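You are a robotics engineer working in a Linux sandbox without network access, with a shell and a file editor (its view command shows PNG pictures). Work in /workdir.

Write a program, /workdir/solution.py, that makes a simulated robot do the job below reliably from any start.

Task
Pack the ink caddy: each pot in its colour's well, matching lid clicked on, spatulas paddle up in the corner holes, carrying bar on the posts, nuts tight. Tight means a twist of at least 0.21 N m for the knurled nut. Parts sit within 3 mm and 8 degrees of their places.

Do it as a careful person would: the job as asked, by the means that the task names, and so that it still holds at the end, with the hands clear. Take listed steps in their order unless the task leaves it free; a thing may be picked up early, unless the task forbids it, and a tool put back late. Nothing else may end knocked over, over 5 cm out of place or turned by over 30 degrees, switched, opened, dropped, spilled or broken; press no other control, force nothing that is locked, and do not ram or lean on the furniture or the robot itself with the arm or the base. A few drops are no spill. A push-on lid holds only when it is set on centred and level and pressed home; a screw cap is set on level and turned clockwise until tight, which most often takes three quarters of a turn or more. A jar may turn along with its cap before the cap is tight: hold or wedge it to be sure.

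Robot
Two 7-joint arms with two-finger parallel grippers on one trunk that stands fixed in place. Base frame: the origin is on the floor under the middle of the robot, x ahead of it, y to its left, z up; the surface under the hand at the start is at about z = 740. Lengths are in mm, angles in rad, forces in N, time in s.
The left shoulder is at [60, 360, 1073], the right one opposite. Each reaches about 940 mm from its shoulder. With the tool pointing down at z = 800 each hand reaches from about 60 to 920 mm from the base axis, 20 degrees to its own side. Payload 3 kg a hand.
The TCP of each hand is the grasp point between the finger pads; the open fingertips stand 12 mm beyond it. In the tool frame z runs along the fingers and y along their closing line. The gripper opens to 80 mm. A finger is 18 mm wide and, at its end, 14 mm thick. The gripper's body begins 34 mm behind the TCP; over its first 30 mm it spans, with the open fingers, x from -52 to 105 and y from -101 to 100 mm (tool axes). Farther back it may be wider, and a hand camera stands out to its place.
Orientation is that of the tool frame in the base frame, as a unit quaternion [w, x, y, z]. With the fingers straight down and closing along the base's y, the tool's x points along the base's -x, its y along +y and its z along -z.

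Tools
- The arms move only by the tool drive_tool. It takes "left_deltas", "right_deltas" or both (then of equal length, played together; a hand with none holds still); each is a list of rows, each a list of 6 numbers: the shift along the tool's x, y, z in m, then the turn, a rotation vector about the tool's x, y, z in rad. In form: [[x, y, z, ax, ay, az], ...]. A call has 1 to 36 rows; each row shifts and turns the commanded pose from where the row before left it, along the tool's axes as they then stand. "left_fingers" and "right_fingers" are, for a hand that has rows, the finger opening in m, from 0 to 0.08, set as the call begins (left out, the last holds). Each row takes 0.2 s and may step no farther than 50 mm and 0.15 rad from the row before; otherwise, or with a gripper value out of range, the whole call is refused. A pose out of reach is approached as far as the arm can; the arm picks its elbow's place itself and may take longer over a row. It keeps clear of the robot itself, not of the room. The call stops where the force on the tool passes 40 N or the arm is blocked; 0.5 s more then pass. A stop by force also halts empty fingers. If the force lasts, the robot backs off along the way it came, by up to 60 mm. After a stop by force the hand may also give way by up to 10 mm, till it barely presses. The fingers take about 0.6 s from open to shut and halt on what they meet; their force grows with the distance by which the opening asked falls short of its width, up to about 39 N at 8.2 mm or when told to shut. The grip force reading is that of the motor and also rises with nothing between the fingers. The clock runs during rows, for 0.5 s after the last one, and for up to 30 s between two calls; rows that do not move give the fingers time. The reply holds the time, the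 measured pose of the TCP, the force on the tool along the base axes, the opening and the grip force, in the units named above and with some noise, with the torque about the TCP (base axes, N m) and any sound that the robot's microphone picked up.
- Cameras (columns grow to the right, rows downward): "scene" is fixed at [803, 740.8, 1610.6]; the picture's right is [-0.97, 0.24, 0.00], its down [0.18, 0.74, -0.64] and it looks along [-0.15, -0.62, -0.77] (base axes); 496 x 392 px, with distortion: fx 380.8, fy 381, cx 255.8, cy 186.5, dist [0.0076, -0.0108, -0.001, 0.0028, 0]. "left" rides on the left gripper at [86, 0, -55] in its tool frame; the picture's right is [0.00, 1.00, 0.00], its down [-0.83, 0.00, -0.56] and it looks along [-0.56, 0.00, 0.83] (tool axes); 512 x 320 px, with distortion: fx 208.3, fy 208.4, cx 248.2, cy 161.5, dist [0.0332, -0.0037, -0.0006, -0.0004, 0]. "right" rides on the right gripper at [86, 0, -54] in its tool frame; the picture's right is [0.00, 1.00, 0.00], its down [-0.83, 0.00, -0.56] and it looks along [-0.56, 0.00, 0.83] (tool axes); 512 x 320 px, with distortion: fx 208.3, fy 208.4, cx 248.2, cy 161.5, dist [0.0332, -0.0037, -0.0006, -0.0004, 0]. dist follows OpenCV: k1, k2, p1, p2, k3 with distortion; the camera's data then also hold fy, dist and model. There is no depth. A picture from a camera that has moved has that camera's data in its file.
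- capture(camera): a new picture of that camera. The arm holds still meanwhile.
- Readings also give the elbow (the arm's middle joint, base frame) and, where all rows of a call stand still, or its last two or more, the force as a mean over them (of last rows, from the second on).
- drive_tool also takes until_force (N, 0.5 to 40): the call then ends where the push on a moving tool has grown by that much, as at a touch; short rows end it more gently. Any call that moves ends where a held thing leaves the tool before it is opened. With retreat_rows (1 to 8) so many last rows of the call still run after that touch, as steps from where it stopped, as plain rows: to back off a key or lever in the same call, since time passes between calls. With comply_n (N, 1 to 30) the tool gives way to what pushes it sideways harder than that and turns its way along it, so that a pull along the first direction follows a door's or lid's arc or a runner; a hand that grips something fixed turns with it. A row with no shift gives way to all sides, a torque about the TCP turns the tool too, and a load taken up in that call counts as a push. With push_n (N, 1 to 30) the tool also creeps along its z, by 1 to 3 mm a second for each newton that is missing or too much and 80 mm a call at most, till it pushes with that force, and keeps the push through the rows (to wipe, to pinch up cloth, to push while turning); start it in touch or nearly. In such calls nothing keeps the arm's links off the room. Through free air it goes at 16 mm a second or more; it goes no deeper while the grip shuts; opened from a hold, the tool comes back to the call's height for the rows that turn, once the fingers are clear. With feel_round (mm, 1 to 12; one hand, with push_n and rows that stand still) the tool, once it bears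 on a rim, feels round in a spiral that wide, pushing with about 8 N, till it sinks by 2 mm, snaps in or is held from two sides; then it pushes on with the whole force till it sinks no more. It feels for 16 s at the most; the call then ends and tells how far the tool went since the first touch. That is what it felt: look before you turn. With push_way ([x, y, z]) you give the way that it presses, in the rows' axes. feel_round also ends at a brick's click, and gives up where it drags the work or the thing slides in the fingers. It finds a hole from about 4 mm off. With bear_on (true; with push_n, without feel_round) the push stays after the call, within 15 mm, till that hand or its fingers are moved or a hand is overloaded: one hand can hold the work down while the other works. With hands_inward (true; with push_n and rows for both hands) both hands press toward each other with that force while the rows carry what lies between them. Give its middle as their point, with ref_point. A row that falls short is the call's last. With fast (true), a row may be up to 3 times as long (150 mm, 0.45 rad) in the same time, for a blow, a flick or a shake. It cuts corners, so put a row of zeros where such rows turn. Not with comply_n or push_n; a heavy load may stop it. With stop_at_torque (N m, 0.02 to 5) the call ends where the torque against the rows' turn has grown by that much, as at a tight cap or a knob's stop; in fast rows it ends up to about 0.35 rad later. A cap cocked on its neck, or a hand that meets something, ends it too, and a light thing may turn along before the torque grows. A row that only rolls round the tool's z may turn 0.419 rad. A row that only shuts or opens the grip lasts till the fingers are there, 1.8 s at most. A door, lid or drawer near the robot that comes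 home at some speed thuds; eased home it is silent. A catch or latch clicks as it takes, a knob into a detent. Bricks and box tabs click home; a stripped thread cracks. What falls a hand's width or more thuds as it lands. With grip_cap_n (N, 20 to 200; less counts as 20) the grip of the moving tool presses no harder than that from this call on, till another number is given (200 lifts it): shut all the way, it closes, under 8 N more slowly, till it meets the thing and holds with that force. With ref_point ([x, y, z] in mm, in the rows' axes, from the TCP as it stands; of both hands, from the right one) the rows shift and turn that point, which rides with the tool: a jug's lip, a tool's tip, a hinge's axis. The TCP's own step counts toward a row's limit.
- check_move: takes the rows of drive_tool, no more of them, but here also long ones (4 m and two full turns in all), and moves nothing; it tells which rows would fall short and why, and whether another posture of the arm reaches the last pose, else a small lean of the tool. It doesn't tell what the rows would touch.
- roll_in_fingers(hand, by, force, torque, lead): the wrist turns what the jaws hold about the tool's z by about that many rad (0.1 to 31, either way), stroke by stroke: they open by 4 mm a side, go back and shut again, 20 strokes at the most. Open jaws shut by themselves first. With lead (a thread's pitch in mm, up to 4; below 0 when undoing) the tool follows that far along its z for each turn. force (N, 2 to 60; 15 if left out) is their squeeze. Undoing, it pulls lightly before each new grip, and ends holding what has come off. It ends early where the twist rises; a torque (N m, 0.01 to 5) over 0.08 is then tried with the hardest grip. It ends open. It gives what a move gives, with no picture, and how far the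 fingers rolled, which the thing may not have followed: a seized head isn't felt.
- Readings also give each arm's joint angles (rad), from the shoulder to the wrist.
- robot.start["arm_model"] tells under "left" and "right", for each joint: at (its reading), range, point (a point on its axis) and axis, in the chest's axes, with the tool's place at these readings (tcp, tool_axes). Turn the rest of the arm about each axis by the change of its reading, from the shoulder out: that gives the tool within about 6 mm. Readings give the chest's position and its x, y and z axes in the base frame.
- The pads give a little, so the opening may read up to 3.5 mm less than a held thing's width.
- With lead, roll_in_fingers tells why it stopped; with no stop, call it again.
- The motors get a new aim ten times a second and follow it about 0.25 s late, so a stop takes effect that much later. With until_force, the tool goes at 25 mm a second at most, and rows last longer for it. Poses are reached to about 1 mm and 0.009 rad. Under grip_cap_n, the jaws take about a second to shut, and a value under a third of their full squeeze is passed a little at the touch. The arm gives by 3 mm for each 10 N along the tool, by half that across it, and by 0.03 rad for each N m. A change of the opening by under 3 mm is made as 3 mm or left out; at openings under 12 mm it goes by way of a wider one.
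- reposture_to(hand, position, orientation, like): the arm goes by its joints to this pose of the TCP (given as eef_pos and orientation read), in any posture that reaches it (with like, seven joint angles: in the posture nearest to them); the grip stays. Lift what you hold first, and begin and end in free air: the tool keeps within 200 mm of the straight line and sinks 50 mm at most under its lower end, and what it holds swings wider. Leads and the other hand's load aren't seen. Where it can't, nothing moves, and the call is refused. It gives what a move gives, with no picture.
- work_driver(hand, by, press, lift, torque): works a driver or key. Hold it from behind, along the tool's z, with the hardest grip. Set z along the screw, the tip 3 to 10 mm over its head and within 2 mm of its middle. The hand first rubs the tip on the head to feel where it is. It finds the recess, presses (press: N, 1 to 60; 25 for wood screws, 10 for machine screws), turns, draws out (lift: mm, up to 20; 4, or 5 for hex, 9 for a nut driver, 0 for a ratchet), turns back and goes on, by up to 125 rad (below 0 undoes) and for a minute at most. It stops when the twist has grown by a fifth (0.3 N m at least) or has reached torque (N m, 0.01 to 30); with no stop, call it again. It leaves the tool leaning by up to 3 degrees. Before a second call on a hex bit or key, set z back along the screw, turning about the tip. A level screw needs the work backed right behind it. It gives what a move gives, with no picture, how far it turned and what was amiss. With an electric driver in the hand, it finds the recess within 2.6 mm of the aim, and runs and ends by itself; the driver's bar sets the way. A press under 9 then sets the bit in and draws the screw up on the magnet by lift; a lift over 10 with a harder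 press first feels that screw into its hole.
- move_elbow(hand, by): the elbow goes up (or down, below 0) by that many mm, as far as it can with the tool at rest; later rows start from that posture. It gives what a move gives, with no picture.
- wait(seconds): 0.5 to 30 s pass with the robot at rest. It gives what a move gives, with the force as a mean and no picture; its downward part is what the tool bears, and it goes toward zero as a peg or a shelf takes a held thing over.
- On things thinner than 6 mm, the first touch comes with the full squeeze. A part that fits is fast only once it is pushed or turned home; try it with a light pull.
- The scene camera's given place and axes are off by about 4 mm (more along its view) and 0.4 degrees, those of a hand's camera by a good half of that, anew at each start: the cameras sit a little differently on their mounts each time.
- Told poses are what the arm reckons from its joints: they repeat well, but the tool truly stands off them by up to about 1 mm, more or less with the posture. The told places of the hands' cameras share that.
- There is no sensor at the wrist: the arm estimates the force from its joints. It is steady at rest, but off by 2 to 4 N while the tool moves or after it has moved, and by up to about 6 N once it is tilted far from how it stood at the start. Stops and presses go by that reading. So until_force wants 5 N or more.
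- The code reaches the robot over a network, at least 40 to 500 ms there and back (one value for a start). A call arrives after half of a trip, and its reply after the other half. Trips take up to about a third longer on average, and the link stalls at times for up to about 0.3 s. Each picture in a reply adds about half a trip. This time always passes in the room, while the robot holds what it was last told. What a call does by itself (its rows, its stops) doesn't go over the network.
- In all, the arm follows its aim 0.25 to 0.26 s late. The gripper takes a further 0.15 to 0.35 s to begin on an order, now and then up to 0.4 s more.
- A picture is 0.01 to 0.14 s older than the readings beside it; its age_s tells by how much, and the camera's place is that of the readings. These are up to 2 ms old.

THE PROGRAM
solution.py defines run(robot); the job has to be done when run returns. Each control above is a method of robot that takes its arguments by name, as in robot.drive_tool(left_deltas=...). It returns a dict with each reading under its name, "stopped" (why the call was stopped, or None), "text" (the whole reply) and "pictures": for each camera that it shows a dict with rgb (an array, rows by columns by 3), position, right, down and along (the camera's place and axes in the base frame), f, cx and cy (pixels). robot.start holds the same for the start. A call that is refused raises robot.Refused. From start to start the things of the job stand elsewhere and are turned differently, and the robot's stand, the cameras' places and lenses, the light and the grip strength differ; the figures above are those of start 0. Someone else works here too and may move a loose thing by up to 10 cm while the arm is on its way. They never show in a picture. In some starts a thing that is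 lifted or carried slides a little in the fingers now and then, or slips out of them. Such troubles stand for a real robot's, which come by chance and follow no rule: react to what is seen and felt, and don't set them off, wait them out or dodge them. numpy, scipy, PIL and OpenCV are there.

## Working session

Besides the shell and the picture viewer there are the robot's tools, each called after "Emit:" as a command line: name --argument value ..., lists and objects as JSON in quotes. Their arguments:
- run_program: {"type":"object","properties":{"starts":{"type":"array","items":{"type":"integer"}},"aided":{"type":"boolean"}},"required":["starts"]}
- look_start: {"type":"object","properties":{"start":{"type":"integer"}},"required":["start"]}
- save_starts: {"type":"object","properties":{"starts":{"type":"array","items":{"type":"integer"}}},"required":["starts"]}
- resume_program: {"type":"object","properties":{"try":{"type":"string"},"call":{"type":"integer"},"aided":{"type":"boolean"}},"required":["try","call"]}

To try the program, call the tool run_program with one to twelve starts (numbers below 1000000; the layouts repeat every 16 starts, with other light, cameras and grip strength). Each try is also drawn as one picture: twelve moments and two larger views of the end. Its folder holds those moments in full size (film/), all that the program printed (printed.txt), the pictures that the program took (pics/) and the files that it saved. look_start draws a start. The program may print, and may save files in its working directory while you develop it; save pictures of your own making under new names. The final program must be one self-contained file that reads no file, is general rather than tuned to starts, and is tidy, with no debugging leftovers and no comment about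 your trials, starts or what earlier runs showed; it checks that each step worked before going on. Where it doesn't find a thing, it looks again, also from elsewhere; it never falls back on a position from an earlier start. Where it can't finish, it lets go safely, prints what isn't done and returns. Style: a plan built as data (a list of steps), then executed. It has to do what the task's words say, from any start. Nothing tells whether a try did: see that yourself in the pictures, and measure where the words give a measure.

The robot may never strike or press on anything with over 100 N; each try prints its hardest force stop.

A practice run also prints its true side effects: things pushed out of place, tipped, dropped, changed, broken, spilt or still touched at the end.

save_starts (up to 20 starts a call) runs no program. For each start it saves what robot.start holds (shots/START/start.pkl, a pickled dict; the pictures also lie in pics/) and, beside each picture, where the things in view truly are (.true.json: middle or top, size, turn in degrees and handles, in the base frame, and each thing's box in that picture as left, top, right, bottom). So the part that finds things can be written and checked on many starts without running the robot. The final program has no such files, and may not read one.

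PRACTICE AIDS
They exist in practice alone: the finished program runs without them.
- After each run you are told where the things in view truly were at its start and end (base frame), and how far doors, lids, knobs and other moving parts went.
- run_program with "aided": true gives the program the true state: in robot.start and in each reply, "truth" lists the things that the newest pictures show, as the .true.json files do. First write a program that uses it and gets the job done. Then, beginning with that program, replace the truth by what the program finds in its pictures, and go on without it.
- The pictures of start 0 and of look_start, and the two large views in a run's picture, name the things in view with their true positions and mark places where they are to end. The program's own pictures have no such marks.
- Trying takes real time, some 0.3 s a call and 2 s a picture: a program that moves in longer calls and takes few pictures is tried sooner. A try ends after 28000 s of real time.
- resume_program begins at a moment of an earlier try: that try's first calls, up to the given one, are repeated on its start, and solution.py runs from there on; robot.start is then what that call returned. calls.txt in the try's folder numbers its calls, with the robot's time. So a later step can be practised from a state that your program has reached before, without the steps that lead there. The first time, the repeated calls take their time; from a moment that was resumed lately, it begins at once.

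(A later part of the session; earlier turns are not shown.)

```bash
cd /workdir; ls; wc -l src/*; cat dev/build.sh; cat src/a_core.py
```

```text
dev
pics
runs
shots
solution.py
src
src_010
src_011
src_012
src_014
src_015
start0
view
  457 src/a_core.py
  207 src/b_arm.py
  414 src/c_sight.py
  606 src/d_job.py
 1684 total
#!/bin/bash
# build.sh [skip tuple | final] [drop chances]
cd /workdir
cat src/[a-z]_*.py > solution.py
if [ "$1" != final ]; then echo "SKIP = ${1:-()}; DROPS = ${2:-None}" >> solution.py; cat dev/hook.py >> solution.py; fi
python3 -c "exec(open('solution.py').read())" && wc -l solution.py
"""Pack the ink caddy: pots, lids, spatulas, carrying bar and nuts.

Lengths are in mm and angles in rad. A pose is a 4 x 4 matrix in the base frame. Every thing
has an edge model that is fitted to the hand cameras' pictures, before it is gripped, while it
is held over its place and after it is let go.
"""
from collections import namedtuple
from contextlib import suppress
from functools import lru_cache
from itertools import product

import cv2
import numpy as np
from scipy.ndimage import maximum_filter, minimum_filter, uniform_filter1d
from scipy.optimize import least_squares, linear_sum_assignment
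from scipy.spatial.transform import Rotation

DEG = np.pi / 180
UP = np.array([0.0, 0.0, 1.0])
inverse = np.linalg.inv
norm = np.linalg.norm


class Trouble(Exception):
    """A step did not work out."""


class Impasse(Exception):
    """It is useless or unsafe to go on."""


# ---------------------------------------------------------------- poses

def pose(at=(0, 0, 0), turn=(0, 0, 0)):
    result = np.eye(4)
    result[:3, :3] = Rotation.from_rotvec(turn).as_matrix()
    result[:3, 3] = at
    return result


def upright(x, y, z, yaw=0.0):
    return pose((x, y, z), (0, 0, yaw))


def raised(frame, height):
    return pose((0, 0, height)) @ frame


def apply(frame, points):
    return np.asarray(points) @ frame[:3, :3].T + frame[:3, 3]


def turn_of(frame):
    return Rotation.from_matrix(frame[:3, :3]).as_rotvec()


def yaw_of(frame):
    return np.arctan2(frame[1, 0] - frame[0, 1], frame[0, 0] + frame[1, 1])


def tilt_of(frame):
    return np.arccos(np.clip(frame[2, 2], -1, 1))


def apart(one, other):
    return norm(one[:2, 3] - other[:2, 3])


def wrap(angle, period=2 * np.pi):
    return (angle + period / 2) % period - period / 2


def unit(vectors):
    return vectors / (norm(vectors, axis=-1, keepdims=True) + 1e-9)


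# ---------------------------------------------------------------- shapes

Solid = namedtuple("Solid", "centre half round")


class Shape:
    """Upright boxes and cylinders with the edges that a camera sees on them."""

    def __init__(self):
        self.solids, self.bores = [], []
        self.edges = np.zeros((0, 4, 3))  # point, tangent and the normals of its two faces

    def add_edges(self, *parts):
        self.edges = np.vstack([self.edges, np.stack(np.broadcast_arrays(*parts), axis=1)])
        return self

    def ring(self, radius, z, at=(0, 0), face=1, wall=False):
        angles = np.linspace(0, 2 * np.pi, int(16 + radius), endpoint=False)
        out = np.column_stack([np.cos(angles), np.sin(angles), 0 * angles])
        return self.add_edges(radius * out + (*at, z), np.cross(UP, out), face * UP, wall * out)

    def cylinder(self, radius, low, high, at=(0, 0), rims=(-1, 1)):
        half = np.array([radius, radius, (high - low) / 2])
        self.solids.append(Solid(np.array([*at, (low + high) / 2]), half, True))
        for face in rims:
            self.ring(radius, high if face > 0 else low, at, face, wall=True)
        return self

    def bore(self, radius, floor, at=(0, 0)):
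        self.bores.append(Shape().cylinder(radius, floor, floor + 30, at))
        return self

    def prism(self, profile, half_x, spacing=8):
        """A convex profile, anticlockwise in y and z, drawn out along x."""
        across = np.array([1.0, 0, 0])
        corners = np.insert(np.array(profile, float), 0, 0, axis=1)
        sides = np.roll(corners, -1, axis=0) - corners
        normals = unit(np.cross(sides, across))

        def line(start, way, *faces):
            count = max(2, int(norm(way) / spacing))
            self.add_edges(start + (np.arange(count)[:, None] + 0.5) / count * way, unit(way), *faces)

        for corner, side, normal, before in zip(corners, sides, normals, np.roll(normals, 1, axis=0)):
            line(corner - half_x * across, 2 * half_x * across, normal, before)
            for face in (across, -across):
                line(corner + half_x * face, side, normal, face)
        return self

    def block(self, half_x, half_y, low, high, at=(0, 0)):
        half = np.array([half_x, half_y, (high - low) / 2])
        self.solids.append(Solid(np.array([*at, (low + high) / 2]), half, False))
        return self

    def box(self, half_x, half_y, height):
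        profile = [(-half_y, 0), (half_y, 0), (half_y, height), (-half_y, height)]
        return self.block(half_x, half_y, 0, height).prism(profile, half_x)

    def outline(self, eye):
        """Points and tangents of the edges seen from the eye, all in the shape's frame."""
        sight = unit(eye - self.edges[:, 0])
        facing = np.einsum("ijk,ik->ij", self.edges[:, 2:], sight).max(axis=1) > 0.05
        points, tangents = [self.edges[facing, 0]], [self.edges[facing, 1]]
        for centre, half, is_round in self.solids:
            way = (eye - centre)[:2]
            if is_round and norm(way) > 1.5 * half[0]:
                heights = np.linspace(-0.8, 0.8, 2 + int(half[2] / 2.5))[:, None] * half[2] * UP
                for side in (-1, 1):
                    angle = np.arctan2(way[1], way[0]) + side * np.arccos(half[0] / norm(way))
                    points.append(centre + heights + half * (np.cos(angle), np.sin(angle), 0))
                    tangents.append(np.tile(UP, (len(heights), 1)))
        points, tangents = np.vstack(points), np.vstack(tangents)
        seen = ~self.hides(points, eye, -0.5)
        return points[seen], tangents[seen]

    def hides(self, points, eye, grown):
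        """Whether the lines from the points to the eye pass through the shape."""
        hidden = np.zeros(len(points), bool)
        way = eye - points + 1e-7
        for centre, half, is_round in self.solids:
            start, size = points - centre, half + grown
            ends = np.sort([(-size - start) / way, (size - start) / way], axis=0)
            first, last = ends[0].max(axis=1).clip(0), ends[1].min(axis=1).clip(None, 1)
            hit = first < last
            if is_round:
                nearest = -(start * way)[:, :2].sum(axis=1) / (way[:, :2] ** 2).sum(axis=1)
                nearest = np.clip(nearest, first, last)[:, None]
                hit &= norm((start + nearest * way)[:, :2], axis=1) < size[0]
            hidden |= hit
        return hidden

    def distance(self, points):
        """Distance of points from the shape, below zero inside it."""
        result = np.full(points.shape[:-1], np.inf)
        for centre, half, is_round in self.solids:
            x, y, z = (np.abs(points[..., axis] - centre[axis]) for axis in range(3))
            sides = [np.hypot(x, y) - half[0]] if is_round else [x - half[0], y - half[1]]
            out = np.array(sides + [z - half[2]])
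            result = np.minimum(result, norm(out.clip(0), axis=0) + out.max(axis=0).clip(None, 0))
        inside = result < 0.5
        for bore in self.bores:
            result[inside] = np.maximum(result[inside], -bore.distance(points[inside]))
        return result

    def corners(self):
        """The corners of boxes round the solids."""
        return [centre + half * signs for centre, half, _ in self.solids for signs in product((-1, 1), repeat=3)]

    def top(self):
        """The edges that face upward."""
        return self.edges[self.edges[:, 2:, 2].max(axis=1) > 0.5]


TABLE_Z = 740.0
BOARD_HALF, BOARD_HEIGHT = (165.0, 450.0), 12.0
BOARD_Z = TABLE_Z + BOARD_HEIGHT
STAND_HEIGHT = 18.0
DECK, FLOOR, SHOULDER, STUD_TIP = 24.0, 6.0, 92.0, 114.0  # heights in the caddy
WELLS = [(x, y) for x in (-36.0, 44.0) for y in (-74.0, 0.0, 74.0)]
HOLES = [(x, y) for x in (-62.0, 62.0) for y in (-136.0, 136.0)]
POSTS = [(0.0, 136.0), (0.0, -136.0)]


def caddy_shape():
    shape = Shape().box(88, 155, DECK)
    for well in WELLS:
        shape.ring(31.5, DECK, well).ring(25, DECK, well).bore(25, FLOOR, well)
    for hole in HOLES:
        shape.ring(6.8, DECK, hole).bore(6.8, FLOOR, hole)
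    for post in POSTS:
        shape.cylinder(8, DECK, SHOULDER, post, rims=(1,))
        shape.cylinder(4, SHOULDER, STUD_TIP, post, rims=())
    return shape


def spatula_shape():
    profile = [(4.5, 70), (9, 82), (9, 112), (6, 116), (-6, 116), (-9, 112), (-9, 82), (-4.5, 70)]
    handle = Shape().cylinder(6, 1, 68, rims=(-1,))
    return handle.block(2, 4.5, 68, 116).block(2, 9, 82, 112).prism(profile, 2, spacing=2)


CADDY = caddy_shape()
BOARD = Shape().box(*BOARD_HALF, BOARD_HEIGHT)
POT = (Shape().cylinder(24, 1, 49.4, rims=(-1,)).ring(23.5, 50, wall=True).ring(22, 50)
       .ring(24.2, 20.3, face=0, wall=True).ring(24.2, 35.3, face=0, wall=True))
LID = Shape().cylinder(27, 0.4, 12.6).ring(24.5, 0.4, face=-1)
NUT = Shape().cylinder(14.8, 5, 16).cylinder(9, 0, 5, rims=(-1,)).ring(4.1, 16).ring(4.1, 0, face=-1)
REST = Shape().box(15, 6, 8)
STAND = Shape().cylinder(12.5, 0, STAND_HEIGHT).bore(6.8, 0)
SPATULA = spatula_shape()
BAR = Shape().box(12, 152, 11).ring(5, 11, POSTS[0]).ring(5, 11, POSTS[1])


# ---------------------------------------------------------------- pictures

def edge_field(colours):
    """The directions of a picture's edges, as vectors of the doubled angle."""
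    tone = cv2.GaussianBlur(np.log(colours + 30), (0, 0), 0.7)
    down, right = np.gradient(tone, axis=(0, 1))
    doubled = np.dstack([(right ** 2 - down ** 2).sum(axis=2), (-2 * down * right).sum(axis=2)])
    return doubled / ((down ** 2 + right ** 2).sum(axis=2, keepdims=True) + 0.002)


class View:
    """A picture with its camera; mount corrects the camera's told pose."""

    def __init__(self, picture, mount=np.eye(4)):
        self.told = pose(picture["position"])
        axes = np.column_stack([picture["right"], picture["down"], picture["along"]])
        self.told[:3, :3] = Rotation.from_matrix(axes).as_matrix()
        self.focal = np.array([picture["f"], picture.get("fy", picture["f"])])
        self.centre = np.array([picture["cx"], picture["cy"]])
        self.dist = picture.get("dist", [0] * 5)
        self.rgb = np.asarray(picture["rgb"], np.float32)
        self.free = np.zeros(self.rgb.shape[:2], np.float32)
        self.free[4:-4, 4:-4] = 1
        self.field = edge_field(self.rgb)
        self.set_mount(mount)

    def set_mount(self, mount):
        self.camera = self.told @ mount
        self.eye = self.camera[:3, 3]

    def pixels(self, points):
        local = (points - self.eye) @ self.camera[:3, :3]
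        depth = np.maximum(local[..., 2], 1e-3)
        x, y = (local[..., 0] / depth).clip(-5, 5), (local[..., 1] / depth).clip(-5, 5)
        k1, k2, p1, p2, k3 = self.dist
        r2 = np.minimum(x * x + y * y, 3)
        gain = 1 + r2 * (k1 + r2 * (k2 + r2 * k3))
        bent = [x * gain + 2 * p1 * x * y + p2 * (r2 + 2 * x * x),
                y * gain + 2 * p2 * x * y + p1 * (r2 + 2 * y * y)]
        return np.stack(bent, axis=-1) * self.focal + self.centre

    def cover(self, points, margin):
        """Marks the part of the picture that these points enclose as hidden."""
        hull = cv2.convexHull(np.round(self.pixels(points)).astype(np.int32))
        cv2.fillConvexPoly(self.free, hull, 0)
        cv2.polylines(self.free, [hull], True, 0, 2 * margin)

    @staticmethod
    def sample(image, pixels, method=cv2.INTER_LINEAR):
        grid = pixels.reshape(len(pixels), -1, 2).astype(np.float32)
        return cv2.remap(image, grid, None, method).reshape(pixels.shape[:-1] + image.shape[2:])

    def shows(self, points, others=()):
        """Which of the points are in the picture and not hidden by the other things."""
        if not len(points):
            return np.zeros(0, bool)
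        seen = self.sample(self.free, self.pixels(points)) > 0.99
        for other in others:
            back = inverse(other.pose)
            seen &= ~other.shape.hides(apply(back, points), apply(back, self.eye), other.halo)
        return seen

    def outline(self, shape, frame, others=()):
        points, tangents = shape.outline(apply(inverse(frame), self.eye))
        points, tangents = apply(frame, points), tangents @ frame[:3, :3].T
        seen = self.shows(points, others)
        return points[seen], tangents[seen]

    def strange_edges(self, known):
        """The picture's edges without those of the known things, blurred for rough searches."""
        strange = self.free.copy()
        for thing in known:
            points, tangents = self.outline(thing.shape, thing.pose, set(known) - {thing})
            dashes = self.pixels(np.stack([points - 4 * tangents, points + 4 * tangents], axis=1))
            cv2.polylines(strange, np.round(dashes).astype(np.int32), False, 0.2, 2)
        return cv2.GaussianBlur(self.field * strange[..., None], (0, 0), 1.3)

    def accord(self, field, points, tangents, shifts):
        """For each shift of the model points, how well they follow the field's edges, in sum."""
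        right, down = unit(self.pixels(points + 0.3 * tangents) - self.pixels(points)).T
        doubled = np.column_stack([down ** 2 - right ** 2, 2 * down * right])
        return np.tensordot(self.sample(field, self.pixels(points + shifts[:, None])), doubled)

    def find_edges(self, points, tangents, reach):
        """For model points: the picture's normal, how far along it an edge lies, how clear it is."""
        pixels = self.pixels(points)
        along = unit(self.pixels(points + 0.3 * tangents) - pixels)
        normal = along[:, ::-1] * (1, -1)
        steps = np.arange(-reach - 1, reach + 1.01, 0.5)
        grid = (pixels[:, None, None] + steps[:, None, None] * normal[:, None, None]
                + np.array([-1.2, 0, 1.2])[:, None] * along[:, None, None])
        patch = self.sample(self.rgb, grid, cv2.INTER_CUBIC)
        profile = patch.mean(axis=2)
        slope = norm(profile[:, 2:] - profile[:, :-2], axis=2)
        askew = norm(patch[:, 2:-2, 2] - patch[:, 2:-2, 0], axis=2) / 2.4
        before, here, after, steps = slope[:, :-2], slope[:, 1:-1], slope[:, 2:], steps[2:-2]
        contrast = (here - 1.5 * askew).clip(0) / (profile[:, 2:-2].mean(axis=2) + 40)
        clear = contrast / (contrast + 0.04) * ((here >= before) & (here > after))
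        best = np.arange(len(points)), (clear * np.exp(-0.5 * (steps / reach) ** 2)).argmax(axis=1)
        bend = np.minimum(before[best] - 2 * here[best] + after[best], -1e-6)
        offset = steps[best[1]] + 0.25 * np.clip((before[best] - after[best]) / bend, -1, 1)
        return normal, offset, clear[best]


Fit = namedtuple("Fit", "pose support count")


def fit(shape, guess, views, leeway, others=(), axes=None, reaches=(4, 3, 2, 1.5, 1.5)):
    """Moves a shape from a guess until its edges lie on the pictures' edges.

    leeway says how far it may be expected to shift along and turn about the axes.
    """
    axes = pose(guess[:3, 3]) if axes is None else axes
    leeway, change = np.array(leeway, float), np.zeros(6)
    frame, agreement = guess, np.zeros(0)
    for reach in reaches:
        rows, offsets, weights = [], [], []
        for view in views:
            points, tangents = view.outline(shape, frame, others)
            if len(points) < 6:
                continue
            normal, offset, clear = view.find_edges(points, tangents, reach)
            moved = view.pixels(points[:, None] + 0.1 * axes[:3, :3].T) - view.pixels(points)[:, None]
            slope = np.einsum("ijk,ik->ij", moved, normal) / 0.1
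            rows.append(np.hstack([slope, np.cross(apply(inverse(axes), points), slope)]) * leeway)
            offsets.append(offset)
            weights.append(clear)
        if not rows:
            return Fit(guess, 0.0, 0)
        rows, offsets, weights = np.vstack(rows), np.hstack(offsets), np.hstack(weights)
        step = np.zeros(6)
        for width in (0.7, 0.5, 0.35, 0.3):
            trust = weights / (1 + ((offsets - rows @ step) / (width * reach)) ** 2) ** 2
            step = np.linalg.solve(rows.T * trust @ rows + np.eye(6), rows.T * trust @ offsets - change)
        change += step
        frame = axes @ pose(*np.split(change * leeway, 2)) @ inverse(axes) @ guess
        agreement = weights * np.exp(-0.5 * ((offsets - rows @ step) / 0.7) ** 2)
    return Fit(frame, agreement.sum() / (len(agreement) + 4), len(agreement))


def lattice(*spans):
    """All shifts along x, y and z, each given as (how far, in what steps)."""
    ticks = [np.arange(-far, far + 0.01, step) for far, step in spans]
    return np.stack(np.meshgrid(*ticks), axis=-1).reshape(-1, 3)


def search(shape, guesses, shifts, views, others=(), count=2):
    """The shifted guesses that agree best with the pictures' edges."""
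    ranked = []
    for guess in guesses:
        total, seen = np.zeros(len(shifts)), 4
        for view in views:
            points, tangents = view.outline(shape, guess, others)
            if len(points):
                total, seen = total + view.accord(view.field, points, tangents, shifts), seen + len(points)
        ranked.append((total.max() / seen, pose(shifts[total.argmax()]) @ guess))
    return [frame for _, frame in sorted(ranked, key=lambda entry: -entry[0])[:count]]


def sweep(shape, frame, shifts, fields, count=32):
    """Roughly, how well a shape agrees with each view's field of edges at many far-flung shifts."""
    total = 0
    for view, field in fields.items():
        points, tangents = shape.outline(apply(inverse(frame), view.eye))
        some = np.linspace(0, len(points) - 1, count).astype(int)
        total += view.accord(field, apply(frame, points[some]), tangents[some] @ frame[:3, :3].T, shifts)
    return total / (count * len(fields))


class Chart:
    """Pictures laid onto level planes, to search an area for outlines."""

    def __init__(self, views, middle, half, cell=1.5):
        self.views, self.cell = views, cell
        ticks = [np.arange(m - h, m + h, cell) for m, h in zip(middle, half)]
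        self.grid = np.stack(np.meshgrid(*ticks, indexing="ij"), axis=-1)
        self.fields = {}

    def layers(self, z):
        """For each picture its colours on the plane and how much they count."""
        points = np.dstack([self.grid, np.full(self.grid.shape[:2], z)])
        for view in self.views:
            pixels = view.pixels(points)
            free = cv2.erode(view.sample(view.free, pixels), np.ones((3, 3))) > 0.99
            sharp = (view.eye[2] - z) / norm(points - view.eye, axis=2) ** 3 * view.focal.prod()
            yield view.sample(view.rgb, pixels), (free * sharp.clip(0, 1)).astype(np.float32)

    def field(self, z):
        if z not in self.fields:
            total, weight = 0, 0.02
            for colours, counts in self.layers(z):
                total = total + counts[..., None] * edge_field(colours)
                weight = weight + counts[..., None]
            self.fields[z] = (total / weight).astype(np.float32)
        return self.fields[z]

    def peaks(self, score, count, spacing):
        tops = np.argwhere(score == maximum_filter(score, 2 * int(spacing / self.cell) + 1))
        return [tuple(top) for top in tops[np.argsort(-score[tuple(tops.T)])[:count]]]

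    def ochre_spots(self, z, radius, count):
        """Places at this height that look more ochre than their surroundings."""
        total, weight = 0, 0.02
        for colours, counts in self.layers(z):
            tone = np.log(colours + 10)
            total = total + counts * (tone[..., :2].mean(axis=2) - tone[..., 2]).clip(0.2, 1.0)
            weight = weight + counts
        fine, wide = (cv2.GaussianBlur(total / weight, (0, 0), size * radius / self.cell)
                      for size in (0.4, 1.2))
        return [self.grid[top] for top in self.peaks(fine - wide, count, 15) if (fine - wide)[top] > 0.05]

    def match(self, edges, z, count=1, yaws=(0.0,), spacing=12):
        """The poses, with their feet at z, at which these edges fit best, and how well."""
        half = int(norm(edges[:, 0, :2], axis=1).max() / self.cell) + 2
        scores = np.zeros((len(yaws),) + self.grid.shape[:2], np.float32)
        for score, yaw in zip(scores, yaws):
            for height in np.unique(edges[:, 0, 2]):
                level = edges[edges[:, 0, 2] == height]
                cells = np.round(apply(upright(0, 0, 0, yaw), level[:, 0])[:, :2] / self.cell)
                angle = 2 * (np.arctan2(level[:, 1, 1], level[:, 1, 0]) + yaw)
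                for channel, wave in enumerate((np.cos, np.sin)):
                    kernel = np.zeros((2 * half + 1, 2 * half + 1), np.float32)
                    np.add.at(kernel, tuple(cells.astype(int).T + half), wave(angle) / len(edges))
                    score += cv2.filter2D(self.field(z + height)[..., channel], -1, kernel,
                                          borderType=cv2.BORDER_CONSTANT)
        best, which = scores.max(axis=0), scores.argmax(axis=0)
        return [(upright(*self.grid[top], z, yaws[which[top]]), best[top])
                for top in self.peaks(best, count, spacing)]
```

```bash
cd /workdir; cat src/b_arm.py
```

```text
# ---------------------------------------------------------------- arms

FINGERS_DOWN = np.diag([-1.0, 1.0, -1.0, 1.0])
WRIST_REACH, TRUNK_X = 712.0, 230.0
TRAVEL_Z, DRAW = BOARD_Z + 160, 28


def tool_pose(at, yaw, lean=0.0, roll=0.0):
    """The tool pointing down; a lean above zero tips its camera's side up."""
    return upright(*at, yaw) @ pose(turn=(roll, 0, 0)) @ pose(turn=(0, lean, 0)) @ FINGERS_DOWN


def heading(tool):
    return yaw_of(tool @ FINGERS_DOWN)


def lean_of(tool):
    return tilt_of(tool @ FINGERS_DOWN)


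def way_out(tool):
    """The steepest way up on which the fingers pass what stands between them."""
    return unit(UP - tool[2, 1] * tool[:3, 1])


def backed(tool, distance):
    """The tool drawn off what stands between its fingers, and from there on straight up."""
    return pose(min(distance, DRAW) * way_out(tool) + max(distance - DRAW, 0) * UP) @ tool


def slab(x_from, x_to, y_from, y_to, z):
    ticks = [np.linspace(a, b, 2 + int(abs(b - a) / 7)) for a, b in ((x_from, x_to), (y_from, y_to))]
    return np.stack(np.meshgrid(*ticks, z), axis=-1).reshape(-1, 3)


@lru_cache(64)
def finger_points(opening):
    """Points on the finger at the tool's +y."""
    levels = ((12, 9, 14), (-9, 9, 15), (-20, 10, 21), (-30, 11, 27))
    return np.vstack([slab(-x, x, opening / 2, opening / 2 + y, z) for z, x, y in levels])


HAND_BODY = np.vstack([slab(-12, 12, -90, 90, -34), slab(-17, 17, -101, 101, -50),
                       slab(-52, -20, -27, 27, -46), slab(72, 108, -24, 24, -50),
                       slab(20, 108, -24, 24, -70), slab(-24, 24, -101, 101, -80),
                       slab(-55, 55, -55, 55, -100)])


def hand_points(opening):
    finger = finger_points(opening)
    return np.vstack([finger, finger * (1, -1, 1), HAND_BODY])


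class Arm:
    """One arm with its gripper and camera.

    lens is the camera's told pose on the tool; offset shifts the readings so that they agree
    with the newest picture.
    """

    def __init__(self, robot, side):
        self.robot, self.side = robot, side
        self.outward = 1 if side == "left" else -1
        start = robot.start
        self.shoulder = np.add(start["chest position"], start["arm_model"][side]["point"][0])
        self.mount, self.lens, self.offset = np.eye(4), None, np.zeros(3)
        self.clicked = self.emptied = False
        self.read(start)
        self.resting = tool_pose((400, 560 * self.outward, 1050), 30 * DEG * self.outward)

    def read(self, reply):
        w, x, y, z = reply[f"{self.side}_orientation"]
        turn = Rotation.from_quat([x, y, z, w]).as_rotvec()
        self.tool = pose(reply[f"{self.side}_eef_pos"] + self.offset, turn)
        self.opening, self.joints = reply[f"{self.side}_opening"], reply[f"{self.side}_joint angles"]
        self.clicked |= "snap" in reply["text"] or "click" in reply["text"]
        self.emptied |= "left the tool" in reply["text"]
        return reply

    def look(self):
        view = View(self.robot.capture(camera=self.side)["pictures"][self.side], self.mount)
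        if self.lens is not None:
            change = (view.told @ inverse(self.lens) - self.tool)[:3, 3]
            self.tool, self.offset = pose(change) @ self.tool, self.offset + change
        for way in (1, -1):
            finger = finger_points(self.opening) * (1, way, 1)
            view.cover(apply(self.tool, finger), 3)
            view.cover(apply(self.tool, np.vstack([finger[-8:], finger[-8:] + (10, 0, -15)])), 6)
        return view

    def bearing(self, at):
        return np.arctan2(at[1] - self.shoulder[1], at[0] - self.shoulder[0])

    def twist(self, tool):
        """The wrist's roll from the middle of its range."""
        return wrap(heading(tool) - self.bearing(tool[:3, 3]) + 45 * DEG * self.outward)

    def spare_reach(self, tool):
        """By how much the arm could reach farther, below zero where it can't take this pose."""
        axis = tool[:3, 2]
        flange = tool[:3, 3] - 207 * axis - self.shoulder
        wrist = flange - 88 * unit(flange - (flange @ axis) * axis)
        return min(WRIST_REACH - norm(wrist), self.shoulder[0] + flange[0] - TRUNK_X,
                   3 * (150 - abs(self.twist(tool)) / DEG))

    def between(self, start, end, fractions):
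        """Poses on the straight way, with the wrist rolling the way round that it can."""
        turn = (self.twist(end) + self.bearing(end[:3, 3])
                - self.twist(start) - self.bearing(start[:3, 3]))
        change = wrap(heading(end) - heading(start))
        change += 2 * np.pi * np.round((turn - change) / (2 * np.pi))
        leans = [turn_of(upright(0, 0, 0, -heading(tool)) @ tool @ FINGERS_DOWN) for tool in (start, end)]
        return [upright(*(start[:3, 3] * (1 - f) + end[:3, 3] * f), heading(start) + change * f)
                @ pose(turn=leans[0] * (1 - f) + leans[1] * f) @ FINGERS_DOWN for f in fractions]

    def follow(self, path, opening=None, **options):
        """Moves through poses that lie close together; returns why it was stopped, if it was."""
        moves = [inverse(a) @ b for a, b in zip([self.tool] + path, path)]
        rows = [np.round([*m[:3, 3] / 1000, *turn_of(m)], 7).tolist() for m in moves] or [[0.0] * 6]
        if opening is not None:
            options[f"{self.side}_fingers"] = float(min(opening, 80)) / 1000
        for first in range(0, len(rows), 36):
            options[f"{self.side}_deltas"] = rows[first:first + 36]
            stop = self.read(self.robot.drive_tool(**options))["stopped"]
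            if stop:
                return stop
        return None

    def drive(self, *goals, step=48.0, **options):
        """Moves straight through the goals, halting at each."""
        path = [self.tool]
        for goal in goals:
            halfway = self.between(path[-1], goal, [0.5])[0]
            turn = 2 * norm(turn_of(inverse(path[-1]) @ halfway))
            count = int(max(norm(goal[:3, 3] - path[-1][:3, 3]) / step, turn / 0.135)) + 1
            strides = np.cumsum([0.5] + [1] * (count - 1) + [0.5] if count > 1 else [1])
            path += self.between(path[-1], goal, strides / count) + [goal]
        return self.follow(path[1:-1], **options)

    def expect_no(self, stop):
        if stop:
            raise Trouble(f"the {self.side} arm was stopped: {stop}")

    def move(self, *goals, within=2.5, **options):
        """Moves through the goals and makes sure that the tool ends at the last one."""
        for _ in range(3):
            self.expect_no(self.drive(*goals, **options))
            error = inverse(self.tool) @ goals[-1]
            if norm(error[:3, 3]) < within and norm(turn_of(error)) < 0.012 * within:
                return
            goals, options = goals[-1:], {}
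        if norm(error[:3, 3]) > within + 2 or norm(turn_of(error)) > 0.05:
            raise Trouble(f"the {self.side} arm does not reach its pose")

    def travel(self, goal, height=TRAVEL_Z, within=2.5, **options):
        """Goes up to the height, across, and down to the goal with a feel for what is in the way."""
        rise, fall = height - self.tool[2, 3], height - goal[2, 3]
        over = raised(goal, max(fall, 0))
        self.move(*[raised(self.tool, rise)] * bool(rise > 1), over, within=10 if fall > 1 else within,
                  **options)
        if fall > 1:
            self.move(goal, within=within, step=10, until_force=12)

    def lower(self, depth, force=7.0, step=4.5):
        """Goes straight down; returns whether it touched something on the way."""
        return bool(self.drive(raised(self.tool, -depth), step=step, until_force=force))

    def shut(self):
        self.drive(opening=0, grip_cap_n=60)
        self.emptied = False

    def roll(self, by, **options):
        """Turns what the fingers hold; returns how far, and why that stopped early if it did."""
        reply = self.read(self.robot.roll_in_fingers(hand=self.side, by=by, **options))
        return reply["fingers rolled"], reply["stopped"] or ""

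    def rise(self, height):
        lack = height - self.tool[2, 3]
        if lack > 1:
            self.drive(backed(self.tool, min(lack, DRAW)), backed(self.tool, lack), step=30)

    def unwind(self):
        """Gives the arm its first posture again if its shoulder has wound up."""
        if abs(self.joints[2]) > 1.3:
            home = tool_pose((500, 340 * self.outward, 1120), 0)
            self.rise(TRAVEL_Z + 60)
            self.drive(home)
            with suppress(self.robot.Refused):
                self.read(self.robot.reposture_to(
                    hand=self.side, position=home[:3, 3].tolist(), orientation=[0.0, 0.0, 1.0, 0.0],
                    like=self.robot.start[f"{self.side}_joint angles"]))

    def park(self):
        if apart(self.tool, self.resting) > 20:
            self.unwind()
            self.travel(self.resting, within=10)

    def viewpoint(self, target, twist, distance):
        """A pose within reach from which the camera has the target in the middle of its view."""
        outward = (target - self.shoulder) * (1, 1, 0)
        short = max(0, norm(outward) - 720)
        sight = max(distance, 1.2 * short) * UP - short * unit(outward)
        yaw = self.bearing(target) + (twist - 45) * DEG * self.outward
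        tilt = unit(np.cross(UP, sight)) * np.arctan2(short, sight[2])
        return pose(target + sight, tilt) @ tool_pose((0, 0, 0), yaw, 6 * DEG)
```

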